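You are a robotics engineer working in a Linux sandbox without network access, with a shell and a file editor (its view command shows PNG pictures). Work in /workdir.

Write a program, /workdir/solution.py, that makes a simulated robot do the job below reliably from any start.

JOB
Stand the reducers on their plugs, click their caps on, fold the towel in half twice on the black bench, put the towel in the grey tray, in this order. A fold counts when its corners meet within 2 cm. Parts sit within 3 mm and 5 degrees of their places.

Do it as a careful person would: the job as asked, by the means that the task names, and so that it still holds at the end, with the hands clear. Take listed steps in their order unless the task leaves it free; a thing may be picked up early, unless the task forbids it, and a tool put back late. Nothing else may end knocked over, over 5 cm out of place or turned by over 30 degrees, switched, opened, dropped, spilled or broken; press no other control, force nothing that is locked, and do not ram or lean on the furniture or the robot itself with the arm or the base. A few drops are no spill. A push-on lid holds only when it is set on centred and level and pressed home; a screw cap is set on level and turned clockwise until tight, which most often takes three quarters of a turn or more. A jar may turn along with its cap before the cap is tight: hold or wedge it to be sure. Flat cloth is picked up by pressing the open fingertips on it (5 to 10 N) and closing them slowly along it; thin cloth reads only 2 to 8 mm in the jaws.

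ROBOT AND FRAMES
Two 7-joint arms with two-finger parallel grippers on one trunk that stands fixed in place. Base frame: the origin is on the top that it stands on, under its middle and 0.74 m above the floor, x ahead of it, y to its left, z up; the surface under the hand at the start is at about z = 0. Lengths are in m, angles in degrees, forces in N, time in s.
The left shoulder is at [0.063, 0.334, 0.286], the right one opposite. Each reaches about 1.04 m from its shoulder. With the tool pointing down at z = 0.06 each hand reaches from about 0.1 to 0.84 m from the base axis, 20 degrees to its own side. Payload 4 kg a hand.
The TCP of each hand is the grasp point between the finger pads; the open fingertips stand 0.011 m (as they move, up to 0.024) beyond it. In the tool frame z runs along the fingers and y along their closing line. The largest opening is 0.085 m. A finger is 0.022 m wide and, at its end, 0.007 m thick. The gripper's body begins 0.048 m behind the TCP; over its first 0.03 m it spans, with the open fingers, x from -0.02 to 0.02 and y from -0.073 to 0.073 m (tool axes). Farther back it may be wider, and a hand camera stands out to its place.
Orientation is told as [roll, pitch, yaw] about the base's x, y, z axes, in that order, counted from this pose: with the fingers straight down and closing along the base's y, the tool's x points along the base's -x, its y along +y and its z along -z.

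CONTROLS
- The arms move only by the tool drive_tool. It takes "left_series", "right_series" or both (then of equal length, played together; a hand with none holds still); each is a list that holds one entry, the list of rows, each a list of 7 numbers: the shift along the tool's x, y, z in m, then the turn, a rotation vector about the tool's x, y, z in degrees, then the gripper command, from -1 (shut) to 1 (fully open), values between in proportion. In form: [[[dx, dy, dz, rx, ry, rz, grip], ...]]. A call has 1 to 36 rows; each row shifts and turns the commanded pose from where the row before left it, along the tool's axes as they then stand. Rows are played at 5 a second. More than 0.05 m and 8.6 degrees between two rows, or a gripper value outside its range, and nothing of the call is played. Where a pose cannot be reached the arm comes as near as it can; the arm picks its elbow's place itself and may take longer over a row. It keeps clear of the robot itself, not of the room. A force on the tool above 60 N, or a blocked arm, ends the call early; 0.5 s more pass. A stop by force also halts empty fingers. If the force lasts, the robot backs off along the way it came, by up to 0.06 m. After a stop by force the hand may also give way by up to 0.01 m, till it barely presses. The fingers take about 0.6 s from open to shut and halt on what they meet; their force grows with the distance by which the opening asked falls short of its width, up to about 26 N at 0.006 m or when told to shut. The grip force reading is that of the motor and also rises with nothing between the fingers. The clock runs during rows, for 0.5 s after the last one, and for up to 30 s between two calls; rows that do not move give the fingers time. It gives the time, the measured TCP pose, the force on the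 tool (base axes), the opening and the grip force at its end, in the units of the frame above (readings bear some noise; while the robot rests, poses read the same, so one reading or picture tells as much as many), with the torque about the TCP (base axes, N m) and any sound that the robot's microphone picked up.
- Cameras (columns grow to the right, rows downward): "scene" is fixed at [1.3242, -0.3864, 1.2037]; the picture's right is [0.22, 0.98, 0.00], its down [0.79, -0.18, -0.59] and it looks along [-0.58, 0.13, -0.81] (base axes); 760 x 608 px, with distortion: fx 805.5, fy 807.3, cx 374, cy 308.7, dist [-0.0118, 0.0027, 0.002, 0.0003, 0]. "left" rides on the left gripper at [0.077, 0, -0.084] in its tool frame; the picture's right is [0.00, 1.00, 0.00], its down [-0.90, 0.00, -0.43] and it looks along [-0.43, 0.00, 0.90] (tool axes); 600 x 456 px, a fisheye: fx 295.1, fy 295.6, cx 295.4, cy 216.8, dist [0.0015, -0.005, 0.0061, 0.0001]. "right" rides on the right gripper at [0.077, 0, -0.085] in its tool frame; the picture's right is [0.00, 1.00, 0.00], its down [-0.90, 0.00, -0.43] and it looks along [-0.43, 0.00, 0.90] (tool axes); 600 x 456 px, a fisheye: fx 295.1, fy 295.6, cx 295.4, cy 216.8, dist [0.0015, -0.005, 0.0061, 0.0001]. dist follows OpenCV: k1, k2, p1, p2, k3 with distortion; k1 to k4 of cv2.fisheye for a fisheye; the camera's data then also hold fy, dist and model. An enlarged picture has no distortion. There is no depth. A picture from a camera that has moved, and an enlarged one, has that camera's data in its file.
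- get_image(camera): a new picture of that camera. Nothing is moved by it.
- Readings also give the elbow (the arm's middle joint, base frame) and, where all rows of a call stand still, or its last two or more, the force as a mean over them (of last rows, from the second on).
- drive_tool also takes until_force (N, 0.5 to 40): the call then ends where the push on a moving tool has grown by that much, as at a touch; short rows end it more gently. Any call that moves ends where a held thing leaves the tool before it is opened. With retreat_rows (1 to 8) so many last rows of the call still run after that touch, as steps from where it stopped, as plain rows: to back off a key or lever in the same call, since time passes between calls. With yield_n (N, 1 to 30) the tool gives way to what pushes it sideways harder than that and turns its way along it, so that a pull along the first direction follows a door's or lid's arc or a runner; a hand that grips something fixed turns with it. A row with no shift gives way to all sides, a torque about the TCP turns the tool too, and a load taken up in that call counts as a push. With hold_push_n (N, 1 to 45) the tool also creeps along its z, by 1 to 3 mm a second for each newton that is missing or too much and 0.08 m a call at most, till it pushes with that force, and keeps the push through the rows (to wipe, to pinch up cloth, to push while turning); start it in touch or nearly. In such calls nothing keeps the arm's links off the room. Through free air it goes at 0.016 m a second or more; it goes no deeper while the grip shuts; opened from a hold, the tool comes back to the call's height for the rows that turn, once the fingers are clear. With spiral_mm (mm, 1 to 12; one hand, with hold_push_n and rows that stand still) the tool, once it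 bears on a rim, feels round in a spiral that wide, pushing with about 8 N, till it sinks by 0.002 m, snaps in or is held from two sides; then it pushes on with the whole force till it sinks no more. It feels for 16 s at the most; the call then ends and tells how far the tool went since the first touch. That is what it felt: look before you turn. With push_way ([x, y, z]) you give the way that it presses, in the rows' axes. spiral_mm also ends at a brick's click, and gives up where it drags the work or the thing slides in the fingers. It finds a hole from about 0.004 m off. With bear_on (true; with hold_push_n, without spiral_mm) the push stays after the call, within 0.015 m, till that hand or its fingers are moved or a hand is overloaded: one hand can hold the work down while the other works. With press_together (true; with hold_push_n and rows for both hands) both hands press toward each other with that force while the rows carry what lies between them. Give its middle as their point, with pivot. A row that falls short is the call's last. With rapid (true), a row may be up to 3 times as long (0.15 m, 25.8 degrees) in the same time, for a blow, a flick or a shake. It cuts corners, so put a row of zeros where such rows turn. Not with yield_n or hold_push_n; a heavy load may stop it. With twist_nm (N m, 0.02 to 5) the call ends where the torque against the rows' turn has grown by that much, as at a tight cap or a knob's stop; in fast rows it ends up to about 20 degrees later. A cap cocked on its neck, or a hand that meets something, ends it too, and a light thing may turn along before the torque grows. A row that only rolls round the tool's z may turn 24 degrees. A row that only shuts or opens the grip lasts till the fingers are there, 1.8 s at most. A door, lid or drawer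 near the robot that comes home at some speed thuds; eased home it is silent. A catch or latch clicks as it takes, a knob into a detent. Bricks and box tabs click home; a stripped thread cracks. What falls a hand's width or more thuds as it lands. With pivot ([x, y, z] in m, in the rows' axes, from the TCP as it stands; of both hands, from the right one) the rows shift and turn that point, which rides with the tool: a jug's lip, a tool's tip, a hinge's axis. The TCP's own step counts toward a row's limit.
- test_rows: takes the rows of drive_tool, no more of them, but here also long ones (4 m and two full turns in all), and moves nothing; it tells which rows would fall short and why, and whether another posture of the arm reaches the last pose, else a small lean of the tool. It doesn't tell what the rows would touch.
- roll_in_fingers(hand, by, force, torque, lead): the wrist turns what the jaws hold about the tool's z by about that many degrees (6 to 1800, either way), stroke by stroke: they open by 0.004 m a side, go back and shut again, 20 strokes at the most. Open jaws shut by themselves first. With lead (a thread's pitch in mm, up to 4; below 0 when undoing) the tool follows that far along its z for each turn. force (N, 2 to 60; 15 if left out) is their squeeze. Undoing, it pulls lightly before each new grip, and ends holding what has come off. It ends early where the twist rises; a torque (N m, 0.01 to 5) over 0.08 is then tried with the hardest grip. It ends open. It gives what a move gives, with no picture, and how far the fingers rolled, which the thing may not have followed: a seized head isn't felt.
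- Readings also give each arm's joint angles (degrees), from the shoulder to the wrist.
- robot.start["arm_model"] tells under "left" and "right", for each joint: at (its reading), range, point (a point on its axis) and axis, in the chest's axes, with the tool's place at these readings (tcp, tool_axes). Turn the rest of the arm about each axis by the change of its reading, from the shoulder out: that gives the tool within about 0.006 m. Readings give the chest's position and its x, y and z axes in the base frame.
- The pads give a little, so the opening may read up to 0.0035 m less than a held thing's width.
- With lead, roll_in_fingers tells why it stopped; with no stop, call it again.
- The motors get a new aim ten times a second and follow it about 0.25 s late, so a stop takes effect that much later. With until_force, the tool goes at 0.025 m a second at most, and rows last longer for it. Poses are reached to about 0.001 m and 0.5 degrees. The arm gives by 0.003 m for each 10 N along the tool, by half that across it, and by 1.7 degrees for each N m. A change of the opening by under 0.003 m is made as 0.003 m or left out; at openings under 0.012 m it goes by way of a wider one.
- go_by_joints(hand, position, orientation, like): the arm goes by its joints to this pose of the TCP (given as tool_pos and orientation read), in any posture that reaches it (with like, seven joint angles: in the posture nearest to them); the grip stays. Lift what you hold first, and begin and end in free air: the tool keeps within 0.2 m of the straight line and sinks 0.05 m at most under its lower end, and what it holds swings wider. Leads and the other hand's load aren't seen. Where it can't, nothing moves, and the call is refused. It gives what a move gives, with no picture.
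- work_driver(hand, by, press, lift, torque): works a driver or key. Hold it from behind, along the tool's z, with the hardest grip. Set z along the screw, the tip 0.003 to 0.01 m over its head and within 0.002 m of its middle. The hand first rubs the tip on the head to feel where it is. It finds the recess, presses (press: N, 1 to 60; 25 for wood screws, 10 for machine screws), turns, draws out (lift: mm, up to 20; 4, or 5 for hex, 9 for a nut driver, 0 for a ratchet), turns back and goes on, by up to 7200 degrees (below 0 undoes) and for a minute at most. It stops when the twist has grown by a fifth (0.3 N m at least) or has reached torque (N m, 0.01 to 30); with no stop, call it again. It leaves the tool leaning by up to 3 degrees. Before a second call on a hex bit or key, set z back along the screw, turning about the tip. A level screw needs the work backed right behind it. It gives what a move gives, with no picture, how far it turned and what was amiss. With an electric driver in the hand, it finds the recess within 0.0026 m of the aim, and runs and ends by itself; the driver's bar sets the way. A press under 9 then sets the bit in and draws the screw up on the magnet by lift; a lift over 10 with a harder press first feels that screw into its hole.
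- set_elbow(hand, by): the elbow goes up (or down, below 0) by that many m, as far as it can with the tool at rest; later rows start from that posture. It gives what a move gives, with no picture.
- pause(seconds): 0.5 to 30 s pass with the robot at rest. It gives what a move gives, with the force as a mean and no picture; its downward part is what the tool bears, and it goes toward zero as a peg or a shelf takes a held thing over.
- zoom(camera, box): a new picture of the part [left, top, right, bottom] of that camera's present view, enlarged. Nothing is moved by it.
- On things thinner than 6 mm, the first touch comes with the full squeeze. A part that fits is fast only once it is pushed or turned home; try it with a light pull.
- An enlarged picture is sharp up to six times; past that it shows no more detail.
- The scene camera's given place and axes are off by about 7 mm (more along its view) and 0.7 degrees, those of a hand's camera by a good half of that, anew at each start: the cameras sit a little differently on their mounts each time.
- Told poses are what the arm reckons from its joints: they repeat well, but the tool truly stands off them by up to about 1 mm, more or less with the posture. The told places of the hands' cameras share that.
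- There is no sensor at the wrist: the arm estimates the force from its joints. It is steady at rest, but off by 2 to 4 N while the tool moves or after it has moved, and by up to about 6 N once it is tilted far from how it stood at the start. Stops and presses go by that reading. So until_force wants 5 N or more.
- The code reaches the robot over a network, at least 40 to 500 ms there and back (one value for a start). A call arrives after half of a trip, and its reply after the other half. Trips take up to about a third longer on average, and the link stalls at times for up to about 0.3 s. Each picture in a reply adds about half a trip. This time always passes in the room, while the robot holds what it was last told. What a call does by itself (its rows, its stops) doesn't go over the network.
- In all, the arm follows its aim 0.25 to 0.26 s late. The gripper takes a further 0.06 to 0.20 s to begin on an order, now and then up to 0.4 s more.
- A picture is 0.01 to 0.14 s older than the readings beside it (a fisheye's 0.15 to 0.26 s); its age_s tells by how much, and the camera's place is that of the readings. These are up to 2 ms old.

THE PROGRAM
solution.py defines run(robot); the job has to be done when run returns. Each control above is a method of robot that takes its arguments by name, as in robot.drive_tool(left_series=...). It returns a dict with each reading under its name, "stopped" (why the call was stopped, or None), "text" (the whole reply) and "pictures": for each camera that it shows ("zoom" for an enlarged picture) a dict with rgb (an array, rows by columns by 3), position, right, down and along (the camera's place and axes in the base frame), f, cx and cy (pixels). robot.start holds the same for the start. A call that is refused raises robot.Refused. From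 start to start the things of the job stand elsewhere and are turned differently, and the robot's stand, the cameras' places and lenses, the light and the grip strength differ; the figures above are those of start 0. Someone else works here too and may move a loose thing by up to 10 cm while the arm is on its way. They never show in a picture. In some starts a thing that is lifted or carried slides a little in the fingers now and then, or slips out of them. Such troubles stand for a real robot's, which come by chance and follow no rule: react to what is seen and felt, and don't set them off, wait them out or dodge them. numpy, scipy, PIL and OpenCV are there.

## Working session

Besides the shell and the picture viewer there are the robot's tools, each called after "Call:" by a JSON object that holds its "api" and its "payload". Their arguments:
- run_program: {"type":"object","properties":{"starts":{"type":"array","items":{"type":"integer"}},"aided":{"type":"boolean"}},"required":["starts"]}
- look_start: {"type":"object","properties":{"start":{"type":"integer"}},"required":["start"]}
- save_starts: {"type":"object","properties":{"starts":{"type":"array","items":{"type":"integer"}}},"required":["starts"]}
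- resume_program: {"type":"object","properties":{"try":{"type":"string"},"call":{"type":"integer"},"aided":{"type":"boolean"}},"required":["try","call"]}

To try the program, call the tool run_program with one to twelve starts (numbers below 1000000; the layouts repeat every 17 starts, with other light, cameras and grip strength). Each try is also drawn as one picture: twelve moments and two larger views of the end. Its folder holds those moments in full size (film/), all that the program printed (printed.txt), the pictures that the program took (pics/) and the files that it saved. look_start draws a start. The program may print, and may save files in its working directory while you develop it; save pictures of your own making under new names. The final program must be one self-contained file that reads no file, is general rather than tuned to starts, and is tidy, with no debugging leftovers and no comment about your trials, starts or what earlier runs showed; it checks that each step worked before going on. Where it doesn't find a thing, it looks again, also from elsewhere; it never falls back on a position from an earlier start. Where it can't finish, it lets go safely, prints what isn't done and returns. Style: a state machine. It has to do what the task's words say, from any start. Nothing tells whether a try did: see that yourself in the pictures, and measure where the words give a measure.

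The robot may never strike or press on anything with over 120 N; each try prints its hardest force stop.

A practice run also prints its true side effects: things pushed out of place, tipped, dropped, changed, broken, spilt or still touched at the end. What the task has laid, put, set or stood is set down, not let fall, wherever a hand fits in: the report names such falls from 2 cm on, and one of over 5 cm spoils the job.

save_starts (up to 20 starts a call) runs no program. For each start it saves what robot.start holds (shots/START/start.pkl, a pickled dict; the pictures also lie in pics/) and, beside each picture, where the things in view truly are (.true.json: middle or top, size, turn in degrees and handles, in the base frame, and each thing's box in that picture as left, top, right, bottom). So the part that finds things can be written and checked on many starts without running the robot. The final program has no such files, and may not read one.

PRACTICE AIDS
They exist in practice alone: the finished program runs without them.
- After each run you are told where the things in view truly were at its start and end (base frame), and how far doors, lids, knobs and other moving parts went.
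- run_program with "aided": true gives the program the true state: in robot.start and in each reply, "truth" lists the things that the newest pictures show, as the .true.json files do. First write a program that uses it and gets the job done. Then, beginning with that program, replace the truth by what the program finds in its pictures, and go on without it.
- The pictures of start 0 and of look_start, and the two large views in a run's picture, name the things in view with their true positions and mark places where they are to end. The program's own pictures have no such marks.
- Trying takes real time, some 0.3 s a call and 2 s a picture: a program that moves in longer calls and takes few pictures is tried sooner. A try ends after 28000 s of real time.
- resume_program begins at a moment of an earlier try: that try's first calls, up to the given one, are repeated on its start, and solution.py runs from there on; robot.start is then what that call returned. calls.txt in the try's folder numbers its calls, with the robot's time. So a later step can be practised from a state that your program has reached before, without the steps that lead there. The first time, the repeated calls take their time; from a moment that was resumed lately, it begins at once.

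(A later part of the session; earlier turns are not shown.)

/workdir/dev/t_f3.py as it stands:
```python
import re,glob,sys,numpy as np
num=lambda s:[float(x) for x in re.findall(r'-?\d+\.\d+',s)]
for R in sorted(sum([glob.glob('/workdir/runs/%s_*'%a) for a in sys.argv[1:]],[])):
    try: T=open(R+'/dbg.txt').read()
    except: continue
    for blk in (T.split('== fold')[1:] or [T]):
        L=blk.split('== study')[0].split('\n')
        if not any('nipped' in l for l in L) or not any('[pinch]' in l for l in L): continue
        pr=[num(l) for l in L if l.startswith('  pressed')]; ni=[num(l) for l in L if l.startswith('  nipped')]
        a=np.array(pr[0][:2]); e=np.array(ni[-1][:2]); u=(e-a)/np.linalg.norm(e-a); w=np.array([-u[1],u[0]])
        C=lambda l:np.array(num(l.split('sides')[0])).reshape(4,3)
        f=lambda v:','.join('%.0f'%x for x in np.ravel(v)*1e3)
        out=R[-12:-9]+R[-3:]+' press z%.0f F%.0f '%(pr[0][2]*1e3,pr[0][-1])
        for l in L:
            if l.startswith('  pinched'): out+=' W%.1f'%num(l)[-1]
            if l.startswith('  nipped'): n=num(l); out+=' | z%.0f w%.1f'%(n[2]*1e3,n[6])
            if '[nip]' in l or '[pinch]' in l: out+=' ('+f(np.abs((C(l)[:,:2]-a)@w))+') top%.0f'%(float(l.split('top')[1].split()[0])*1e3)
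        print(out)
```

Call:
{"api": "run_program", "payload": {"starts": [126,127,128,129,130,131,132,136,137,138,140,142], "aided": true}}

```text
start 126: the program ran to its end; ended at 448 s after 231 calls; force stops 0; side effects: none; picture: runs/101_start126/film.png
truly, at the start (base frame, m): large reducer middle [0.46, -0.719, 0.023], turned -1.0 degrees; large reducer middle [0.303, -0.852, 0.023], turned 126.0 degrees; large reducer middle [0.361, -0.566, 0.023], turned -92.0 degrees; small reducer middle [0.415, -0.811, 0.02], turned 56.0 degrees; small reducer middle [0.225, -0.416, 0.02], turned 88.0 degrees; small reducer middle [0.505, -0.496, 0.02], turned 102.0 degrees; red dust cap middle [0.456, -0.595, 0.006], turned 20.0 degrees; red dust cap middle [0.283, -0.513, 0.006], turned 141.0 degrees; red dust cap middle [0.472, -0.419, 0.006], turned 92.0 degrees; yellow dust cap middle [0.405, -0.388, 0.006], turned -104.0 degrees; yellow dust cap middle [0.444, -0.314, 0.006], turned -135.0 degrees; yellow dust cap middle [0.334, -0.413, 0.006], turned 122.0 degrees; towel middle [0.306, -0.267, 0.022], its own corners [[0.329, -0.366, 0.008], [0.242, -0.337, 0.001], [0.268, -0.276, 0.035], [0.402, -0.186, 0.001]], 24% lying open; black bench top [0.182, -0.35, 0.0], turned 90.0 degrees; towel tray top [0.239, 0.032, 0.004], turned 67.0 degrees; grey tray middle [0.239, 0.032, 0.013], turned 67.0 degrees
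truly, at the end (base frame, m): large reducer middle [0.214, -0.675, 0.035], turned -5.0 degrees; large reducer middle [0.214, -0.6, 0.035], turned 124.0 degrees; large reducer middle [0.215, -0.75, 0.035], turned -94.0 degrees; small reducer middle [0.345, -0.701, 0.018], turned -38.0 degrees; small reducer middle [0.225, -0.416, 0.02], turned 88.0 degrees; small reducer middle [0.505, -0.496, 0.02], turned 102.0 degrees; red dust cap middle [0.456, -0.595, 0.006], turned 20.0 degrees; red dust cap middle [0.283, -0.513, 0.006], turned 141.0 degrees; red dust cap middle [0.472, -0.419, 0.006], turned 92.0 degrees; yellow dust cap middle [0.405, -0.388, 0.006], turned -104.0 degrees; yellow dust cap middle [0.444, -0.314, 0.006], turned -135.0 degrees; yellow dust cap middle [0.334, -0.413, 0.006], turned 122.0 degrees; towel middle [0.306, -0.267, 0.022], its own corners [[0.329, -0.366, 0.008], [0.242, -0.337, 0.001], [0.268, -0.276, 0.035], [0.402, -0.186, 0.001]], 24% lying open; black bench top [0.182, -0.35, 0.0], turned 90.0 degrees; towel tray top [0.239, 0.032, 0.004], turned 67.0 degrees
fit: the large reducer has slipped out
fit: the small reducer has slipped out
stand_up: there is no way to take the fallen small reducer
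stand_up: there is no way to take the fallen small reducer
stand_up: there is no way to take the fallen small reducer
stand_up: there is no way to take the fallen small reducer
stand_up: there is no way to take the fallen small reducer
stand_up: there is no way to take the fallen small reducer
stand_up: there is no way to take the fallen small reducer
stand_up: there is no way to take the fallen small reducer
stand_up: there is no way to take the fallen small reducer
stand_up: there is no way to take the fallen small reducer
stand_up: there is no way to take the fallen small reducer
stand_up: there is no way to take the fallen small reducer
stand_up: there is no way to take the fallen small reducer
Not done: 3 reducers to stand, 6 caps to click on, 2 folds to make, 1 towel to put in the tray.

start 127: the program ran to its end; ended at 879 s after 558 calls; force stops 0; side effects: none; picture: runs/101_start127/film.png
truly, at the start (base frame, m): large reducer middle [0.777, -0.325, 0.023], turned 152.0 degrees; large reducer middle [0.894, -0.355, 0.023], turned 1.0 degrees; large reducer middle [0.616, -0.139, 0.023], turned 145.0 degrees; small reducer middle [0.837, -0.441, 0.02], turned -128.0 degrees; small reducer middle [0.613, -0.259, 0.02], turned -155.0 degrees; small reducer middle [0.743, -0.168, 0.02], turned -143.0 degrees; red dust cap middle [0.387, -0.297, 0.006], turned 34.0 degrees; red dust cap middle [0.497, -0.084, 0.006], turned 119.0 degrees; red dust cap middle [0.538, -0.306, 0.006], turned 106.0 degrees; yellow dust cap middle [0.807, -0.238, 0.006], turned -112.0 degrees; yellow dust cap middle [0.48, 0.073, 0.006], turned -41.0 degrees; yellow dust cap middle [0.453, -0.003, 0.006], turned 164.0 degrees; towel middle [0.38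, -0.122, 0.021], its own corners [[0.47, -0.195, 0.01], [0.385, -0.224, 0.001], [0.341, -0.134, 0.023], [0.405, -0.019, 0.001]], 27% lying open; black bench top [0.376, -0.26, 0.0], turned 135.0 degrees; towel tray top [0.195, 0.14, 0.004], turned 163.0 degrees; fittings leaflet middle [0.4, -0.555, 0.133], turned 129.0 degrees
truly, at the end (base frame, m): large reducer middle [0.629, -0.468, 0.035], turned 137.0 degrees; large reducer middle [0.681, -0.52, 0.035], turned -27.0 degrees; large reducer middle [0.576, -0.414, 0.035], turned 146.0 degrees; small reducer middle [0.733, -0.469, 0.032], turned -115.0 degrees; small reducer middle [0.627, -0.364, 0.032], turned -157.0 degrees; small reducer middle [0.679, -0.416, 0.032], turned -139.0 degrees; red dust cap middle [0.681, -0.52, 0.054], turned -7.0 degrees; red dust cap middle [0.629, -0.468, 0.054], turned 91.0 degrees; red dust cap middle [0.576, -0.414, 0.054], turned 123.0 degrees; yellow dust cap middle [0.733, -0.469, 0.049], turned -93.0 degrees; yellow dust cap middle [0.627, -0.364, 0.049], turned -66.0 degrees; yellow dust cap middle [0.679, -0.416, 0.049], turned 139.0 degrees; towel middle [0.205, 0.149, 0.01], its own corners [[0.263, 0.055, 0.008], [0.28, 0.054, 0.005], [0.299, 0.075, 0.005], [0.261, 0.06, 0.021]], 27% lying open; black bench top [0.376, -0.26, 0.0], turned 135.0 degrees; towel tray top [0.195, 0.14, 0.004], turned 163.0 degrees; fittings leaflet middle [0.4, -0.555, 0.133], turned 129.0 degrees
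fit: the small reducer has slipped out
fetch: the yellow cap is no longer where it was
Done: reducers stood, caps clicked on, towel folded twice and in the tray.

start 128: the program ran to its end; ended at 1451 s after 736 calls; force stops 0; side effects: none; picture: runs/101_start128/film.png
truly, at the start (base frame, m): large reducer middle [0.53, -0.609, 0.023], turned -95.0 degrees; large reducer middle [0.415, -0.693, 0.023], turned -45.0 degrees; large reducer middle [0.389, -0.52, 0.023], turned -172.0 degrees; small reducer middle [0.404, -0.6, 0.02], turned -39.0 degrees; small reducer middle [0.384, -0.806, 0.02], turned -73.0 degrees; small reducer middle [0.451, -0.317, 0.02], turned -92.0 degrees; red dust cap middle [0.419, -0.197, 0.006], turned -65.0 degrees; red dust cap middle [0.461, -0.799, 0.006], turned 67.0 degrees; red dust cap middle [0.23, -0.438, 0.006], turned -131.0 degrees; yellow dust cap middle [0.408, -0.434, 0.006], turned -147.0 degrees; yellow dust cap middle [0.308, -0.486, 0.006], turned -8.0 degrees; yellow dust cap middle [0.39, -0.346, 0.006], turned -103.0 degrees; towel middle [0.261, -0.285, 0.022], its own corners [[0.268, -0.388, 0.006], [0.189, -0.345, 0.001], [0.216, -0.27, 0.03], [0.358, -0.211, 0.001]], 28% lying open; black bench top [0.182, -0.35, 0.0], turned 90.0 degrees; towel tray top [0.29, 0.07, 0.004], turned 60.0 degrees; grey tray middle [0.29, 0.07, 0.013], turned 60.0 degrees
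truly, at the end (base frame, m): large reducer middle [0.215, -0.751, 0.035], turned -97.0 degrees; large reducer middle [0.215, -0.6, 0.035], turned -44.0 degrees; large reducer middle [0.215, -0.675, 0.035], turned -178.0 degrees; small reducer middle [0.287, -0.6, 0.032], turned -37.0 degrees; small reducer middle [0.287, -0.675, 0.032], turned -89.0 degrees; small reducer middle [0.287, -0.751, 0.032], turned -133.0 degrees; red dust cap middle [0.215, -0.675, 0.054], turned -129.0 degrees; red dust cap middle [0.215, -0.6, 0.054], turned 65.0 degrees; red dust cap middle [0.215, -0.751, 0.054], turned -132.0 degrees; yellow dust cap middle [0.287, -0.6, 0.049], turned -153.0 degrees; yellow dust cap middle [0.287, -0.751, 0.049], turned -7.0 degrees; yellow dust cap middle [0.287, -0.675, 0.049], turned -107.0 degrees; towel middle [0.303, 0.04, 0.015], its own corners [[0.371, -0.089, 0.008], [0.244, 0.01, 0.007], [0.243, 0.009, 0.009], [0.381, -0.084, 0.005]], 29% lying open; black bench top [0.182, -0.35, 0.0], turned 90.0 degrees; towel tray top [0.29, 0.071, 0.004], turned 60.0 degrees
lay_by_edge: the towel is no longer where it was
stow: the towel has slipped out of the fingers
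Not done: 2 folds to make, 1 towel to put in the tray.

start 129: the program ran to its end; ended at 1289 s after 785 calls; force stops 0; side effects: none; picture: runs/101_start129/film.png
truly, at the start (base frame, m): large reducer middle [0.869, -0.485, 0.023], turned 72.0 degrees; large reducer middle [0.707, -0.298, 0.023], turned -44.0 degrees; large reducer middle [0.504, 0.052, 0.023], turned -84.0 degrees; small reducer middle [0.784, -0.361, 0.02], turned -91.0 degrees; small reducer middle [0.712, -0.183, 0.02], turned -93.0 degrees; small reducer middle [0.656, -0.231, 0.02], turned -85.0 degrees; red dust cap middle [0.647, -0.115, 0.006], turned -52.0 degrees; red dust cap middle [0.452, -0.299, 0.006], turned -14.0 degrees; red dust cap middle [0.531, -0.198, 0.006], turned 13.0 degrees; yellow dust cap middle [0.565, -0.009, 0.006], turned -47.0 degrees; yellow dust cap middle [0.585, -0.148, 0.006], turned -150.0 degrees; yellow dust cap middle [0.5, -0.048, 0.006], turned 44.0 degrees; towel middle [0.371, -0.172, 0.022], its own corners [[0.442, -0.242, 0.001], [0.353, -0.258, 0.001], [0.329, -0.217, 0.019], [0.363, -0.066, 0.001]], 25% lying open; black bench top [0.376, -0.26, 0.0], turned 135.0 degrees; towel tray top [0.208, 0.125, 0.004], turned 130.0 degrees; fittings leaflet middle [0.355, -0.563, 0.133], turned 130.0 degrees
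truly, at the end (base frame, m): large reducer middle [0.681, -0.521, 0.035], turned 51.0 degrees; large reducer middle [0.575, -0.415, 0.035], turned -38.0 degrees; large reducer middle [0.629, -0.467, 0.035], turned -104.0 degrees; small reducer middle [0.733, -0.47, 0.032], turned -86.0 degrees; small reducer middle [0.679, -0.417, 0.032], turned -91.0 degrees; small reducer middle [0.627, -0.363, 0.032], turned -82.0 degrees; red dust cap middle [0.681, -0.521, 0.054], turned -67.0 degrees; red dust cap middle [0.629, -0.467, 0.054], turned 13.0 degrees; red dust cap middle [0.575, -0.415, 0.054], turned -3.0 degrees; yellow dust cap middle [0.733, -0.47, 0.049], turned -46.0 degrees; yellow dust cap middle [0.627, -0.363, 0.049], turned -150.0 degrees; yellow dust cap middle [0.679, -0.417, 0.049], turned 41.0 degrees; towel middle [0.211, 0.121, 0.009], its own corners [[0.33, 0.104, 0.005], [0.319, 0.087, 0.013], [0.316, 0.088, 0.013], [0.327, 0.135, 0.012]], 28% lying open; black bench top [0.376, -0.26, 0.0], turned 135.0 degrees; towel tray top [0.208, 0.125, 0.004], turned 130.0 degrees; fittings leaflet middle [0.355, -0.563, 0.133], turned 130.0 degrees
fetch: the large reducer is no longer where it was
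Done: reducers stood, caps clicked on, towel folded twice and in the tray.

start 130: the program ran to its end; ended at 1323 s after 727 calls; force stops 0; side effects: none; picture: runs/101_start130/film.png
truly, at the start (base frame, m): large reducer middle [0.718, -0.266, 0.023], turned -178.0 degrees; large reducer middle [0.658, -0.332, 0.023], turned 124.0 degrees; large reducer middle [0.396, -0.272, 0.023], turned 32.0 degrees; small reducer middle [0.737, -0.41, 0.02], turned -36.0 degrees; small reducer middle [0.765, -0.474, 0.02], turned -149.0 degrees; small reducer middle [0.603, -0.24, 0.02], turned 108.0 degrees; red dust cap middle [0.475, -0.116, 0.006], turned -170.0 degrees; red dust cap middle [0.558, -0.182, 0.006], turned -144.0 degrees; red dust cap middle [0.467, -0.222, 0.006], turned 101.0 degrees; yellow dust cap middle [0.665, -0.175, 0.006], turned 113.0 degrees; yellow dust cap middle [0.471, -0.02, 0.006], turned -111.0 degrees; yellow dust cap middle [0.571, -0.087, 0.006], turned 61.0 degrees; towel middle [0.303, -0.138, 0.022], its own corners [[0.373, -0.204, 0.001], [0.292, -0.221, 0.001], [0.263, -0.143, 0.025], [0.309, -0.012, 0.001]], 26% lying open; black bench top [0.305, -0.26, 0.0], turned 135.0 degrees; towel tray top [0.151, 0.117, 0.004], turned 134.0 degrees; fittings leaflet middle [0.408, -0.551, 0.133], turned 130.0 degrees
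truly, at the end (base frame, m): large reducer middle [0.559, -0.468, 0.035], turned -176.0 degrees; large reducer middle [0.506, -0.414, 0.035], turned 114.0 degrees; large reducer middle [0.611, -0.521, 0.035], turned 26.0 degrees; small reducer middle [0.608, -0.416, 0.032], turned 7.0 degrees; small reducer middle [0.663, -0.47, 0.032], turned -136.0 degrees; small reducer middle [0.556, -0.364, 0.032], turned 148.0 degrees; red dust cap middle [0.611, -0.521, 0.054], turned -171.0 degrees; red dust cap middle [0.559, -0.468, 0.054], turned -169.0 degrees; red dust cap middle [0.506, -0.414, 0.054], turned 98.0 degrees; yellow dust cap middle [0.556, -0.364, 0.049], turned 110.0 degrees; yellow dust cap middle [0.663, -0.47, 0.049], turned -115.0 degrees; yellow dust cap middle [0.608, -0.416, 0.049], turned 57.0 degrees; towel middle [0.388, -0.139, 0.003], its own corners [[0.335, 0.096, 0.001], [0.221, -0.052, 0.006], [0.471, -0.318, 0.011], [0.588, -0.179, 0.03]], 79% lying open; black bench top [0.305, -0.26, 0.0], turned 135.0 degrees; towel tray top [0.151, 0.117, 0.004], turned 134.0 degrees; fittings leaflet middle [0.408, -0.551, 0.133], turned 130.0 degrees
fetch: the red cap is no longer where it was
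Not done: 2 folds to make, 1 towel to put in the tray.

start 131: the program ran to its end; ended at 869 s after 556 calls; force stops 0; side effects: none; picture: runs/101_start131/film.png
truly, at the start (base frame, m): large reducer middle [0.925, -0.378, 0.023], turned -19.0 degrees; large reducer middle [0.635, -0.263, 0.023], turned -96.0 degrees; large reducer middle [0.851, -0.576, 0.023], turned 171.0 degrees; small reducer middle [0.805, -0.334, 0.02], turned 123.0 degrees; small reducer middle [0.698, -0.334, 0.02], turned 152.0 degrees; small reducer middle [0.744, -0.252, 0.02], turned -8.0 degrees; red dust cap middle [0.531, -0.154, 0.006], turned 104.0 degrees; red dust cap middle [0.641, -0.137, 0.006], turned -164.0 degrees; red dust cap middle [0.492, -0.262, 0.006], turned -25.0 degrees; yellow dust cap middle [0.442, -0.321, 0.006], turned 96.0 degrees; yellow dust cap middle [0.45, 0.047, 0.006], turned -153.0 degrees; yellow dust cap middle [0.559, -0.03, 0.006], turned -150.0 degrees; towel middle [0.38, -0.122, 0.021], its own corners [[0.47, -0.195, 0.01], [0.385, -0.224, 0.001], [0.341, -0.134, 0.023], [0.405, -0.019, 0.001]], 27% lying open; black bench top [0.376, -0.26, 0.0], turned 135.0 degrees; towel tray top [0.233, 0.138, 0.004], turned 119.0 degrees; fittings leaflet middle [0.393, -0.534, 0.133], turned 148.0 degrees
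truly, at the end (base frame, m): large reducer middle [0.682, -0.521, 0.035], turned -62.0 degrees; large reducer middle [0.576, -0.414, 0.035], turned -98.0 degrees; large reducer middle [0.628, -0.467, 0.035], turned 145.0 degrees; small reducer middle [0.733, -0.469, 0.032], turned 127.0 degrees; small reducer middle [0.627, -0.363, 0.032], turned 150.0 degrees; small reducer middle [0.68, -0.417, 0.032], turned -4.0 degrees; red dust cap middle [0.628, -0.467, 0.054], turned 99.0 degrees; red dust cap middle [0.576, -0.414, 0.054], turned -169.0 degrees; red dust cap middle [0.682, -0.521, 0.054], turned -29.0 degrees; yellow dust cap middle [0.627, -0.363, 0.049], turned 98.0 degrees; yellow dust cap middle [0.733, -0.469, 0.049], turned -141.0 degrees; yellow dust cap middle [0.68, -0.417, 0.049], turned -142.0 degrees; towel middle [0.24, 0.136, 0.008], its own corners [[0.35, 0.104, 0.008], [0.355, 0.106, 0.005], [0.355, 0.109, 0.005], [0.34, 0.114, 0.023]], 26% lying open; black bench top [0.376, -0.26, 0.0], turned 135.0 degrees; towel tray top [0.233, 0.138, 0.004], turned 119.0 degrees; fittings leaflet middle [0.393, -0.534, 0.133], turned 148.0 degrees
fetch: the large reducer is no longer where it was
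fetch: the yellow cap is no longer where it was
Done: reducers stood, caps clicked on, towel folded twice and in the tray.

start 132: the program ran to its end; ended at 1352 s after 788 calls; force stops 0; side effects: none; picture: runs/101_start132/film.png
truly, at the start (base frame, m): large reducer middle [0.842, -0.524, 0.023], turned 90.0 degrees; large reducer middle [0.721, -0.386, 0.023], turned 147.0 degrees; large reducer middle [0.656, -0.306, 0.023], turned -63.0 degrees; small reducer middle [0.776, -0.288, 0.02], turned -124.0 degrees; small reducer middle [0.767, -0.46, 0.02], turned 59.0 degrees; small reducer middle [0.494, -0.168, 0.02], turned -166.0 degrees; red dust cap middle [0.428, -0.035, 0.006], turned -162.0 degrees; red dust cap middle [0.564, -0.239, 0.006], turned -158.0 degrees; red dust cap middle [0.394, -0.358, 0.006], turned 83.0 degrees; yellow dust cap middle [0.632, -0.204, 0.006], turned 150.0 degrees; yellow dust cap middle [0.531, -0.038, 0.006], turned -85.0 degrees; yellow dust cap middle [0.475, -0.235, 0.006], turned 41.0 degrees; towel middle [0.29, -0.171, 0.022], its own corners [[0.358, -0.247, 0.006], [0.266, -0.261, 0.001], [0.274, -0.228, 0.034], [0.297, -0.058, 0.001]], 24% lying open; black bench top [0.305, -0.26, 0.0], turned 135.0 degrees; towel tray top [0.185, 0.146, 0.004], turned 133.0 degrees; fittings leaflet middle [0.356, -0.592, 0.133], turned 124.0 degrees
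truly, at the end (base frame, m): large reducer middle [0.612, -0.52, 0.035], turned 77.0 degrees; large reducer middle [0.558, -0.467, 0.035], turned 144.0 degrees; large reducer middle [0.506, -0.415, 0.035], turned -61.0 degrees; small reducer middle [0.662, -0.469, 0.032], turned -126.0 degrees; small reducer middle [0.609, -0.417, 0.032], turned 67.0 degrees; small reducer middle [0.556, -0.364, 0.032], turned 178.0 degrees; red dust cap middle [0.612, -0.52, 0.054], turned -171.0 degrees; red dust cap middle [0.506, -0.415, 0.054], turned 173.0 degrees; red dust cap middle [0.558, -0.467, 0.054], turned 64.0 degrees; yellow dust cap middle [0.662, -0.469, 0.049], turned 148.0 degrees; yellow dust cap middle [0.609, -0.417, 0.049], turned -88.0 degrees; yellow dust cap middle [0.556, -0.364, 0.049], turned 42.0 degrees; towel middle [0.424, -0.205, 0.004], its own corners [[0.252, -0.355, 0.006], [0.319, -0.291, 0.002], [0.625, -0.119, 0.026], [0.402, -0.002, 0.009]], 65% lying open; black bench top [0.305, -0.26, 0.0], turned 135.0 degrees; towel tray top [0.185, 0.146, 0.004], turned 133.0 degrees; fittings leaflet middle [0.356, -0.592, 0.133], turned 124.0 degrees
Not done: 2 folds to make, 1 towel to put in the tray.

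start 136: the program ran to its end; ended at 1335 s after 785 calls; force stops 1, the hardest at 60 N; side effects: none; picture: runs/101_start136/film.png
truly, at the start (base frame, m): large reducer middle [0.805, -0.401, 0.023], turned -83.0 degrees; large reducer middle [0.718, -0.228, 0.023], turned -55.0 degrees; large reducer middle [0.387, -0.254, 0.023], turned -158.0 degrees; small reducer middle [0.684, -0.306, 0.02], turned 96.0 degrees; small reducer middle [0.812, -0.285, 0.02], turned -21.0 degrees; small reducer middle [0.52, 0.029, 0.02], turned -91.0 degrees; red dust cap middle [0.512, -0.146, 0.006], turned -63.0 degrees; red dust cap middle [0.616, -0.102, 0.006], turned 61.0 degrees; red dust cap middle [0.555, -0.222, 0.006], turned 106.0 degrees; yellow dust cap middle [0.495, -0.305, 0.006], turned 42.0 degrees; yellow dust cap middle [0.421, 0.016, 0.006], turned 32.0 degrees; yellow dust cap middle [0.446, 0.079, 0.006], turned 170.0 degrees; towel middle [0.345, -0.087, 0.021], its own corners [[0.435, -0.16, 0.01], [0.35, -0.189, 0.001], [0.306, -0.098, 0.023], [0.37, 0.016, 0.001]], 27% lying open; black bench top [0.341, -0.225, 0.0], turned 135.0 degrees; towel tray top [0.153, 0.121, 0.004], turned 139.0 degrees; fittings leaflet middle [0.32, -0.529, 0.133], turned 127.0 degrees
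truly, at the end (base frame, m): large reducer middle [0.646, -0.486, 0.035], turned -92.0 degrees; large reducer middle [0.541, -0.379, 0.035], turned -62.0 degrees; large reducer middle [0.594, -0.432, 0.035], turned -153.0 degrees; small reducer middle [0.592, -0.328, 0.032], turned 95.0 degrees; small reducer middle [0.698, -0.435, 0.032], turned -20.0 degrees; small reducer middle [0.644, -0.381, 0.032], turned -97.0 degrees; red dust cap middle [0.594, -0.432, 0.054], turned -67.0 degrees; red dust cap middle [0.646, -0.486, 0.054], turned 60.0 degrees; red dust cap middle [0.541, -0.379, 0.054], turned 125.0 degrees; yellow dust cap middle [0.592, -0.328, 0.049], turned 92.0 degrees; yellow dust cap middle [0.698, -0.435, 0.049], turned 16.0 degrees; yellow dust cap middle [0.644, -0.381, 0.049], turned 133.0 degrees; towel middle [0.16, 0.121, 0.01], its own corners [[0.184, 0.021, 0.013], [0.219, 0.02, 0.005], [0.207, 0.009, 0.01], [0.174, 0.006, 0.011]], 27% lying open; black bench top [0.341, -0.225, 0.0], turned 135.0 degrees; towel tray top [0.153, 0.121, 0.004], turned 139.0 degrees; fittings leaflet middle [0.32, -0.529, 0.133], turned 127.0 degrees
lay_by_neighbour: the left hand doesn't get to its place
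Done: reducers stood, caps clicked on, towel folded twice and in the tray.

start 137: the program ran to its end; ended at 1317 s after 750 calls; force stops 0; side effects: none; picture: runs/101_start137/film.png
truly, at the start (base frame, m): large reducer middle [0.919, -0.383, 0.023], turned 167.0 degrees; large reducer middle [0.763, -0.408, 0.023], turned -86.0 degrees; large reducer middle [0.711, -0.279, 0.023], turned 152.0 degrees; small reducer middle [0.845, -0.304, 0.02], turned -171.0 degrees; small reducer middle [0.821, -0.53, 0.02], turned 50.0 degrees; small reducer middle [0.766, -0.215, 0.02], turned -1.0 degrees; red dust cap middle [0.618, -0.243, 0.006], turned 142.0 degrees; red dust cap middle [0.638, -0.123, 0.006], turned -48.0 degrees; red dust cap middle [0.502, -0.314, 0.006], turned -46.0 degrees; yellow dust cap middle [0.463, -0.251, 0.006], turned -55.0 degrees; yellow dust cap middle [0.492, -0.057, 0.006], turned 88.0 degrees; yellow dust cap middle [0.571, -0.158, 0.006], turned 57.0 degrees; towel middle [0.381, -0.154, 0.027], its own corners [[0.456, -0.217, 0.001], [0.369, -0.261, 0.001], [0.374, -0.218, 0.033], [0.412, -0.032, 0.001]], 22% lying open; black bench top [0.376, -0.26, 0.0], turned 135.0 degrees; towel tray top [0.229, 0.1, 0.004], turned 139.0 degrees; fittings leaflet middle [0.471, -0.613, 0.133], turned 149.0 degrees
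truly, at the end (base frame, m): large reducer middle [0.682, -0.52, 0.035], turned 124.0 degrees; large reducer middle [0.629, -0.467, 0.035], turned -85.0 degrees; large reducer middle [0.576, -0.414, 0.035], turned 146.0 degrees; small reducer middle [0.679, -0.417, 0.032], turned -165.0 degrees; small reducer middle [0.733, -0.47, 0.032], turned 75.0 degrees; small reducer middle [0.626, -0.363, 0.032], turned 1.0 degrees; red dust cap middle [0.629, -0.467, 0.054], turned 142.0 degrees; red dust cap middle [0.682, -0.52, 0.054], turned -55.0 degrees; red dust cap middle [0.576, -0.414, 0.054], turned -12.0 degrees; yellow dust cap middle [0.733, -0.47, 0.049], turned -26.0 degrees; yellow dust cap middle [0.679, -0.417, 0.049], turned 86.0 degrees; yellow dust cap middle [0.626, -0.363, 0.049], turned 58.0 degrees; towel middle [0.442, -0.165, 0.001], its own corners [[0.492, 0.073, 0.001], [0.655, -0.142, 0.018], [0.394, -0.403, 0.004], [0.24, -0.189, 0.002]], 100% lying open; black bench top [0.376, -0.26, 0.0], turned 135.0 degrees; towel tray top [0.229, 0.1, 0.004], turned 139.0 degrees; fittings leaflet middle [0.471, -0.613, 0.133], turned 149.0 degrees
Not done: 2 folds to make, 1 towel to put in the tray.

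start 138: the program ran to its end; ended at 1311 s after 784 calls; force stops 0; side effects: none; picture: runs/101_start138/film.png
truly, at the start (base frame, m): large reducer middle [0.432, -0.819, 0.023], turned 161.0 degrees; large reducer middle [0.419, -0.666, 0.023], turned 109.0 degrees; large reducer middle [0.509, -0.626, 0.023], turned 140.0 degrees; small reducer middle [0.516, -0.716, 0.02], turned 73.0 degrees; small reducer middle [0.28, -0.871, 0.02], turned 113.0 degrees; small reducer middle [0.468, -0.353, 0.02], turned 176.0 degrees; red dust cap middle [0.412, -0.549, 0.006], turned 81.0 degrees; red dust cap middle [0.482, -0.451, 0.006], turned -28.0 degrees; red dust cap middle [0.259, -0.486, 0.006], turned -171.0 degrees; yellow dust cap middle [0.464, -0.183, 0.006], turned -160.0 degrees; yellow dust cap middle [0.523, -0.52, 0.006], turned -168.0 degrees; yellow dust cap middle [0.325, -0.4, 0.006], turned -142.0 degrees; towel middle [0.225, -0.264, 0.02], its own corners [[0.233, -0.366, 0.004], [0.154, -0.35, 0.001], [0.197, -0.264, 0.032], [0.272, -0.164, 0.001]], 25% lying open; black bench top [0.182, -0.35, 0.0], turned 90.0 degrees; towel tray top [0.298, 0.062, 0.004], turned 116.0 degrees; grey tray middle [0.298, 0.062, 0.013], turned 116.0 degrees
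truly, at the end (base frame, m): large reducer middle [0.215, -0.6, 0.035], turned 162.0 degrees; large reducer middle [0.214, -0.675, 0.035], turned 82.0 degrees; large reducer middle [0.215, -0.751, 0.035], turned 141.0 degrees; small reducer middle [0.286, -0.675, 0.032], turned 101.0 degrees; small reducer middle [0.287, -0.6, 0.032], turned 117.0 degrees; small reducer middle [0.287, -0.751, 0.032], turned 170.0 degrees; red dust cap middle [0.215, -0.6, 0.054], turned 82.0 degrees; red dust cap middle [0.214, -0.675, 0.054], turned -33.0 degrees; red dust cap middle [0.215, -0.751, 0.054], turned -167.0 degrees; yellow dust cap middle [0.286, -0.675, 0.049], turned -176.0 degrees; yellow dust cap middle [0.287, -0.6, 0.049], turned -165.0 degrees; yellow dust cap middle [0.287, -0.751, 0.049], turned -145.0 degrees; towel middle [0.467, -0.318, 0.013], its own corners [[0.382, -0.242, 0.009], [0.474, -0.196, 0.001], [0.347, -0.296, 0.008], [0.423, -0.434, 0.022]], 37% lying open; black bench top [0.182, -0.35, 0.0], turned 90.0 degrees; towel tray top [0.298, 0.062, 0.004], turned 116.0 degrees
fit: the small reducer has slipped out
lay_by_neighbour: the left hand doesn't get to its place
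lay_by_edge: the towel has slipped out of the fingers
Not done: 2 folds to make, 1 towel to put in the tray.

start 140: the program ran to its end; ended at 1262 s after 746 calls; force stops 0; side effects: none; picture: runs/101_start140/film.png
truly, at the start (base frame, m): large reducer middle [0.485, -0.706, 0.023], turned -88.0 degrees; large reducer middle [0.343, -0.394, 0.023], turned -88.0 degrees; large reducer middle [0.354, -0.932, 0.023], turned -69.0 degrees; small reducer middle [0.378, -0.805, 0.02], turned 57.0 degrees; small reducer middle [0.465, -0.438, 0.02], turned -177.0 degrees; small reducer middle [0.471, -0.812, 0.02], turned -19.0 degrees; red dust cap middle [0.451, -0.515, 0.006], turned 131.0 degrees; red dust cap middle [0.479, -0.602, 0.006], turned 121.0 degrees; red dust cap middle [0.22, -0.42, 0.006], turned 87.0 degrees; yellow dust cap middle [0.37, -0.468, 0.006], turned 37.0 degrees; yellow dust cap middle [0.381, -0.279, 0.006], turned -146.0 degrees; yellow dust cap middle [0.454, -0.373, 0.006], turned -59.0 degrees; towel middle [0.26, -0.267, 0.023], its own corners [[0.268, -0.365, 0.008], [0.173, -0.339, 0.001], [0.266, -0.29, 0.039], [0.34, -0.172, 0.004]], 23% lying open; black bench top [0.182, -0.35, 0.0], turned 90.0 degrees; towel tray top [0.295, 0.031, 0.004], turned 99.0 degrees; grey tray middle [0.295, 0.031, 0.013], turned 99.0 degrees
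truly, at the end (base frame, m): large reducer middle [0.215, -0.6, 0.035], turned -91.0 degrees; large reducer middle [0.215, -0.75, 0.035], turned -107.0 degrees; large reducer middle [0.214, -0.675, 0.035], turned -56.0 degrees; small reducer middle [0.287, -0.6, 0.032], turned 56.0 degrees; small reducer middle [0.286, -0.751, 0.032], turned 180.0 degrees; small reducer middle [0.286, -0.676, 0.032], turned -19.0 degrees; red dust cap middle [0.214, -0.675, 0.054], turned 128.0 degrees; red dust cap middle [0.215, -0.6, 0.054], turned 116.0 degrees; red dust cap middle [0.215, -0.75, 0.054], turned 68.0 degrees; yellow dust cap middle [0.287, -0.6, 0.049], turned 33.0 degrees; yellow dust cap middle [0.286, -0.751, 0.049], turned -150.0 degrees; yellow dust cap middle [0.286, -0.676, 0.049], turned -65.0 degrees; towel middle [0.292, 0.025, 0.009], its own corners [[0.381, -0.05, 0.005], [0.382, -0.046, 0.013], [0.381, -0.05, 0.012], [0.378, -0.049, 0.01]], 25% lying open; black bench top [0.182, -0.35, 0.0], turned 90.0 degrees; towel tray top [0.295, 0.031, 0.004], turned 99.0 degrees
fetch: the large reducer is no longer where it was
fit: the large reducer has slipped out
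Done: reducers stood, caps clicked on, towel folded twice and in the tray.

start 142: the program ran to its end; ended at 1487 s after 856 calls; force stops 0; side effects: none; picture: runs/101_start142/film.png
truly, at the start (base frame, m): large reducer middle [0.386, -0.745, 0.023], turned 88.0 degrees; large reducer middle [0.415, -0.62, 0.023], turned 85.0 degrees; large reducer middle [0.482, -0.485, 0.023], turned 172.0 degrees; small reducer middle [0.438, -0.855, 0.02], turned 174.0 degrees; small reducer middle [0.402, -0.513, 0.02], turned -157.0 degrees; small reducer middle [0.496, -0.842, 0.02], turned -88.0 degrees; red dust cap middle [0.337, -0.411, 0.006], turned 155.0 degrees; red dust cap middle [0.205, -0.477, 0.006], turned 11.0 degrees; red dust cap middle [0.306, -0.492, 0.006], turned 89.0 degrees; yellow dust cap middle [0.504, -0.712, 0.006], turned -13.0 degrees; yellow dust cap middle [0.423, -0.163, 0.006], turned -25.0 degrees; yellow dust cap middle [0.497, -0.613, 0.006], turned 9.0 degrees; towel middle [0.283, -0.255, 0.021], its own corners [[0.295, -0.371, 0.01], [0.214, -0.331, 0.001], [0.247, -0.236, 0.023], [0.373, -0.2, 0.001]], 27% lying open; black bench top [0.182, -0.35, 0.0], turned 90.0 degrees; towel tray top [0.299, 0.037, 0.004], turned 105.0 degrees; grey tray middle [0.299, 0.037, 0.013], turned 105.0 degrees
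truly, at the end (base frame, m): large reducer middle [0.214, -0.601, 0.035], turned 87.0 degrees; large reducer middle [0.214, -0.676, 0.035], turned 65.0 degrees; large reducer middle [0.214, -0.751, 0.035], turned 123.0 degrees; small reducer middle [0.286, -0.676, 0.032], turned 134.0 degrees; small reducer middle [0.285, -0.6, 0.032], turned -155.0 degrees; small reducer middle [0.287, -0.75, 0.032], turned -85.0 degrees; red dust cap middle [0.214, -0.676, 0.054], turned 150.0 degrees; red dust cap middle [0.214, -0.751, 0.054], turned 2.0 degrees; red dust cap middle [0.214, -0.601, 0.054], turned 106.0 degrees; yellow dust cap middle [0.286, -0.676, 0.049], turned -15.0 degrees; yellow dust cap middle [0.287, -0.75, 0.049], turned -51.0 degrees; yellow dust cap middle [0.285, -0.6, 0.049], turned 7.0 degrees; towel middle [0.299, 0.019, 0.008], its own corners [[0.4, -0.05, 0.011], [0.389, -0.056, 0.008], [0.389, -0.053, 0.005], [0.384, -0.024, 0.024]], 26% lying open; black bench top [0.182, -0.35, 0.0], turned 90.0 degrees; towel tray top [0.299, 0.037, 0.004], turned 105.0 degrees
lay_by_neighbour: the arms don't get where the towel is to go
Done: reducers stood, caps clicked on, towel folded twice and in the tray.
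```

```bash
cd /workdir; python3 dev/t_f4.py 101 | cut -c1-220; python3 dev/t_f3.py 101 | cut -c1-250
```

```text
101127 r n3 w7.5 hang  16, -0,  1, 10 | short  20,  0, -0,  1 | side  -2, -0,  0, -3 | z   1,  1,  4, 17 | MAX 25 21 sides [0.613 -0.447 -4.9 5.2] skew 2.4 stray 2.2 
101128 r n3 w5.3 hang  11, -3,  3,  6 | short  13, -0,  0,  2 | side  -1, -1,  1,  1 | z   2,  1,  2,  7 | MAX 13 13 sides [2.8 5.5 -6.1 1.7] skew 9.1 stray 3.3 
101129 r n3 w4.1 hang  27,  4, -3, 23 | short  31,  5, -5, 11 | side   1,  3, -3, -1 | z   1,  1,  7,  5 | MAX 37 37 sides [-3.7 -0.690 3.6 16.9] skew 9.2 stray 3.7 
101129 r n3 w4.9 hang -12, 14,-15, -8 | short  -7, 22,-22,-23 | side   4,  9, -9,-11 | z   1,  2,  7,  9 | MAX 50 49 sides [21.4 14.0 -0.331 -2.0] skew -13.3 stray 9.5 
101131 r n3 w7.0 hang   5,  1, -1, 12 | short   4, -0,  0,  7 | side  -1, -1,  1, -2 | z   1,  2,  5, 19 | MAX 18 7 sides [-5.1 0.947 1.4 -0.038] skew -0.614 stray 1.9 
101132 r n3 w11.6 hang 104,  5, -5, 82 | short 105, 10,-10, 81 | side 147, 18,-18,137 | z   1,  4,  0,  5 | MAX 201 201 sides [-4.5 173.3 145.5 -26.5] skew 182.5 stray 42.9 
101136 r n3 w12.2 hang  93,  2, -2, 85 | short  92,  1, -1, 76 | side 127,  1, -1,103 | z   1,  1,  8, 11 | MAX 158 158 sides [29.1 86.7 -6.3 -31.8] skew 6.7 stray 26.1 
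101136 r n7 w15.6 hang  22, 11,-11,  3 | short  19, 12,-12, -3 | side -10,  7, -7, -2 | z   1,  6, 10,  6 | MAX 32 30 sides [-7.5 5.9 19.7 2.8] skew -12.7 stray 7.6 
101138 r n3 w15.1 hang -12, 14,-14, -9 | short  -7, 10,-10,-12 | side   6, -3,  3,  6 | z   1,  1,  8, 10 | MAX 25 23 sides [0.961 5.1 -4.5 1.6] skew 6.1 stray 2.7 
101140 r n3 w3.6 hang -14,-20, 20,-25 | short   2,-17, 17,-19 | side  -1,-10, 10, -5 | z   1,  2,  6,  4 | MAX 39 39 sides [-7.1 -0.464 11.9 15.9] skew -6.0 stray 12.1 
101140 r n3 w6.5 hang   1, -4,  4,-10 | short   1, -0,  0, -2 | side  -7, -5,  5,  5 | z   1,  3,  6,  4 | MAX 13 12 sides [-10.7 7.4 3.1 0.874] skew 6.6 stray 6.2 
101142 r n6 w3.9 hang   4,  2, -2, 48 | short  15, 14,-14, 12 | side   6,  6, -6, -8 | z   1,  3,  1, 25 | MAX 36 31 sides [-2.0 3.1 2.3 17.3] skew -9.9 stray 7.3 
101142 r n3 w4.5 hang   3, -6,  6, 36 | short  -3, -5,  5, 28 | side  -8, -7,  7, -3 | z   1,  4,  3, 20 | MAX 37 33 sides [-11.1 5.5 17.1 0.626] skew -9.4 stray 4.1 
101127 press z22 F6  W3.9 (146,143,147,141) top31 | z32 w5.7 (129,115,118,123) top35 | z34 w4.4 (118,109,112,113) top40 | z33 w7.5 (112,101,98,110) top44
101128 press z23 F5  W3.7 (146,145,146,142) top32 | z32 w5.6 (129,136,132,125) top34 | z35 w3.1 (110,117,116,107) top42 | z33 w5.3 (106,111,108,102) top46
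101129 press z22 F7  W3.5 (149,145,146,147) top31 | z32 w4.1 (124,132,126,121) top33 | z34 w4.9 (127,128,115,119) top41 | z32 w4.1 (109,110,92,93) top57
101129 press z22 F6  W3.2 (152,139,145,143) top31 | z31 w5.7 (139,130,133,127) top33 | z35 w3.2 (108,109,112,90) top46 | z32 w4.9 (106,109,111,84) top48
101131 press z22 F8  W3.2 (143,148,147,140) top30 | z31 w6.7 (130,134,130,125) top33 | z35 w3.5 (110,115,113,107) top42 | z33 w7.0 (103,112,110,99) top43
101132 press z22 F6  W2.4 (147,146,146,144) top35 | z30 w6.0 (136,126,126,134) top39 | z35 w6.4 (108,103,108,104) top45 | z34 w11.6 (112,104,107,107) top46
101136 press z22 F7  W4.6 (149,145,151,138) top29 | z30 w4.2 (139,137,142,129) top32 | z34 w3.4 (131,133,135,119) top37 | z33 w12.2 (106,113,115,102) top39
101136 press z22 F7  W3.4 (146,140,148,143) top30 | z31 w3.4 (124,130,141,126) top33 | z35 w3.0 (110,103,108,116) top41 | z30 w3.4 (115,111,112,120) top41 | z34 w3.0 (90,104,109,106) top49 | z31 w8.4 (87,107,111,104) top36 | z35 w14.4 (76,94,95,95) t
101138 press z23 F7  W3.6 (149,141,152,139) top31 | z30 w6.1 (136,130,141,128) top33 | z34 w3.2 (112,97,115,109) top47 | z32 w15.1 (107,95,113,103) top50
101140 press z23 F5  W3.6 (157,140,152,141) top32 | z29 w13.0 (151,131,149,139) top34 | z35 w13.0 (143,122,145,134) top36 | z33 w3.6 (127,91,130,125) top41
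101140 press z23 F6  W2.9 (142,146,151,141) top38 | z29 w4.0 (134,132,136,134) top39 | z35 w7.2 (124,116,120,126) top43 | z33 w6.5 (108,79,95,111) top47
101142 press z24 F6  W2.8 (147,142,152,135) top32 | z31 w12.0 (143,140,147,126) top33 | z35 w12.3 (135,134,140,114) top36 | z33 w2.8 (123,130,125,100) top34 | z31 w8.1 (114,122,118,96) top41 | z37 w3.1 (98,112,110,77) top55 | z33 w3.9 (100,110,110,61
101142 press z24 F6  W2.8 (147,145,147,136) top31 | z30 w3.9 (125,118,119,113) top37 | z35 w3.6 (103,112,112,81) top48 | z34 w4.5 (88,110,110,64) top51
```

```bash
cd /workdir; for s in 127 128 129 130 131 132 136 137 138 140 142; do echo "--- $s"; awk '/^== inspect/{f=1} f' runs/101_start$s/dbg.txt | python3 -c "
import sys,re
o=[];last=''
for l in sys.stdin:
    if l.startswith('=='):
        w=l.split()
        if w[1]!='study': o.append(w[1].replace('lay_by_','')+':'+w[2])
    elif '[survey]' in l: last=l
    elif l.startswith('  shape'):
        n=[float(x) for x in re.findall(r'-?\d+\.\d+',l)]; k=l.split()[1]
        m=max(n[5],max(abs(x) for x in n[:4])/1.5,abs(n[4])/2)
        o.append('<%s m%.0f b%.0f%s>'%(k,m,max(n[6:10]),' MAX'+last.split('MAX')[1].strip() if k=='2' else ' '+','.join('%.0f'%(1e3*x) for x in sorted(float(x) for x in re.findall(r'\d+\.\d+',last.split('sides')[1].split('diag')[0]))[:2]) if k=='1' else ''))
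    elif l.startswith('TROUBLE'): o.append('!!')
print(' '.join(o))"; done
```

```text
--- 127
inspect:441 <0 m169 b72> edge:451 take_heap:451 diagonal:465 neighbour:506 <0 m87 b16> edge:550 <0 m10 b11> smooth:602 <0 m6 b8> fold:644 <1 m3 b4 5,12> smooth:690 <1 m3 b4 4,13> fold:709 <2 m3 b4 MAX25 21> smooth:789 <2 m3 b5 MAX24 21> stow:803 <2 m19 b22 MAX44 41> smooth:865 <2 m18 b22 MAX44 41> finish:871
--- 128
inspect:430 <0 m152 b48> edge:443 take_heap:443 diagonal:467 neighbour:513 put_down:517 <0 m28 b50> edge:531 <0 m26 b51> edge:591 <0 m11 b16> smooth:653 <0 m25 b17> edge:705 !! put_down:721 <0 m26 b19> edge:730 <0 m30 b28> edge:792 <0 m6 b21> smooth:846 <0 m4 b21> edge:892 <0 m4 b20> smooth:950 <0 m3 b20> edge:995 <0 m5 b16> smooth:1064 <0 m3 b15> fold:1110 <1 m4 b9 5,8> smooth:1175 <1 m4 b8 4,5> fold:1197 <2 m5 b7 MAX13 13> smooth:1287 <2 m5 b7 MAX12 12> stow:1304 !! put_down:1340 <2 m6 b7 MAX13 13> stow:1360 <2 m66 b13 MAX164 164> unfold:1424 diagonal:1441
--- 129
inspect:376 <0 m562 b995> edge:386 take_heap:386 diagonal:402 neighbour:445 <0 m108 b14> edge:485 take_heap:485 diagonal:501 neighbour:540 <0 m50 b9> edge:579 <0 m25 b8> edge:619 <0 m6 b9> smooth:660 <0 m3 b7> fold:701 <1 m3 b5 4,6> smooth:745 <1 m3 b6 3,5> fold:764 <2 m11 b10 MAX37 37> unfold:852 diagonal:873 neighbour:927 <0 m45 b22> edge:968 <0 m3 b12> smooth:1007 <0 m4 b9> fold:1048 <1 m5 b8 8,10> smooth:1097 <1 m6 b8 8,10> fold:1116 <2 m14 b26 MAX50 49> smooth:1211 <2 m15 b27 MAX50 49> stow:1223 <2 m15 b25 MAX49 49> smooth:1269 <2 m20 b28 MAX49 49> finish:1282
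--- 130
inspect:401 <0 m153 b35> edge:412 take_heap:412 diagonal:428 neighbour:488 <0 m147 b57> edge:535 <0 m156 b52> take_heap:587 diagonal:599 neighbour:645 <0 m175 b5> edge:689 take_heap:689 diagonal:714 neighbour:763 <0 m16 b40> edge:813 <0 m15 b39> smooth:863 <0 m15 b39> edge:913 <0 m62 b36> edge:966 <0 m47 b30> edge:1017 <0 m9 b24> smooth:1073 <0 m9 b24> edge:1105 <0 m7 b26> smooth:1148 <0 m9 b26> edge:1190 <0 m35 b27> edge:1234 <0 m40 b23> edge:1274
--- 131
inspect:393 <0 m159 b70> edge:404 take_heap:404 diagonal:418 neighbour:457 <0 m5 b10> smooth:498 <0 m9 b9> edge:538 <0 m4 b8> smooth:586 <0 m4 b7> fold:628 <1 m4 b5 2,16> smooth:679 <1 m4 b5 2,16> fold:698 <2 m3 b7 MAX18 7> smooth:779 <2 m4 b7 MAX18 7> stow:793 <2 m5 b8 MAX25 16> smooth:847 <2 m5 b8 MAX25 17> finish:861
--- 132
inspect:383 <0 m150 b43> edge:393 take_heap:393 diagonal:427 neighbour:467 <0 m58 b9> edge:516 <0 m6 b19> smooth:565 <0 m8 b19> edge:616 <0 m5 b14> smooth:668 <0 m5 b14> edge:703 <0 m19 b18> edge:746 <0 m8 b17> smooth:785 <0 m12 b35> edge:829 <0 m4 b17> smooth:876 <0 m4 b9> fold:920 <1 m3 b5 6,7> smooth:970 <1 m2 b6 6,6> fold:990 <2 m116 b136 MAX201 201> unfold:1090 diagonal:1111 neighbour:1169 <0 m182 b16> edge:1230 take_heap:1230 diagonal:1248 neighbour:1313
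--- 136
inspect:373 <0 m163 b68> edge:384 take_heap:384 diagonal:398 neighbour:443 <0 m35 b16> edge:486 <0 m3 b11> smooth:530 <0 m3 b9> fold:571 <1 m3 b4 10,15> smooth:616 <1 m3 b3 10,15> fold:634 <2 m58 b38 MAX158 158> unfold:730 diagonal:744 neighbour:792 <0 m119 b28> edge:847 <0 m94 b34> take_heap:894 diagonal:908 neighbour:948 !! put_down:962 <0 m118 b116> edge:970 <0 m5 b21> smooth:1017 <0 m3 b6> fold:1058 <1 m3 b5 5,14> smooth:1103 <1 m3 b5 3,12> fold:1122 <2 m13 b23 MAX32 30> smooth:1257 <2 m13 b22 MAX33 33> stow:1270 <2 m19 b28 MAX48 47> smooth:1322 <2 m20 b28 MAX48 47> finish:1328
--- 137
inspect:377 <0 m203 b52> edge:388 take_heap:388 diagonal:402 neighbour:448 <0 m374 b571> edge:494 take_heap:494 diagonal:516 neighbour:556 put_down:570 <0 m14 b38> edge:580 <0 m6 b30> smooth:636 <0 m5 b29> edge:677 <0 m7 b22> smooth:722 <0 m7 b28> edge:766 <0 m25 b25> edge:810 <0 m4 b27> smooth:862 <0 m4 b18> edge:903 <0 m5 b18> smooth:949 <0 m4 b18> edge:990 <0 m5 b21> smooth:1040 <0 m4 b18> edge:1082 <0 m26 b22> edge:1131 <0 m6 b21> smooth:1177 <0 m11 b25> edge:1218 <0 m14 b35> smooth:1271
--- 138
inspect:394 <0 m195 b72> edge:405 take_heap:405 diagonal:420 neighbour:462 <0 m161 b19> edge:514 take_heap:514 diagonal:536 neighbour:575 !! put_down:598 <0 m109 b29> edge:608 take_heap:608 diagonal:626 neighbour:664 <0 m123 b9> edge:714 <0 m4 b12> smooth:764 <0 m4 b8> fold:806 <1 m5 b11 12,13> smooth:855 <1 m5 b11 9,11> fold:874 <2 m3 b2 MAX25 23> smooth:945 <2 m3 b2 MAX25 24> stow:959 <2 m12 b12 MAX20 17> unfold:1012 diagonal:1034 neighbour:1080 <0 m57 b20> edge:1130 <0 m16 b12> edge:1183 <0 m25 b8> edge:1237 !! put_down:1270 <0 m165 b77> take_heap:1295 diagonal:1305
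--- 140
inspect:412 <0 m184 b47> edge:423 take_heap:423 diagonal:439 neighbour:484 <0 m79 b32> edge:536 <0 m8 b14> smooth:593 <0 m5 b9> fold:624 <1 m8 b14 18,20> smooth:684 <1 m8 b14 18,20> fold:703 <2 m12 b19 MAX39 39> unfold:789 diagonal:812 neighbour:852 <0 m4 b6> smooth:902 <0 m11 b4> edge:939 <0 m5 b13> smooth:985 <0 m3 b11> fold:1017 <1 m5 b7 7,17> smooth:1076 <1 m5 b8 7,15> fold:1096 <2 m7 b8 MAX13 12> smooth:1173 <2 m6 b8 MAX13 12> stow:1187 <2 m10 b12 MAX9 5> smooth:1241 <2 m7 b13 MAX9 5> finish:1254
--- 142
inspect:383 <0 m163 b71> edge:395 take_heap:395 diagonal:410 neighbour:455 !! put_down:493 <0 m143 b28> edge:536 take_heap:536 diagonal:553 neighbour:600 put_down:603 <0 m22 b26> edge:614 <0 m12 b7> smooth:665 <0 m4 b15> edge:709 <0 m4 b16> smooth:793 <0 m3 b9> fold:838 <1 m7 b10 14,25> smooth:887 <1 m7 b10 13,24> fold:906 <2 m12 b20 MAX36 31> unfold:1012 diagonal:1034 neighbour:1072 <0 m5 b15> smooth:1124 <0 m27 b9> edge:1168 <0 m3 b10> smooth:1219 <0 m3 b4> fold:1261 <1 m4 b8 13,17> smooth:1317 <1 m4 b8 11,16> fold:1337 <2 m11 b14 MAX37 33> smooth:1407 <2 m12 b15 MAX38 34> stow:1421 <2 m6 b9 MAX36 32> smooth:1472 <2 m7 b10 MAX36 32> finish:1479
```

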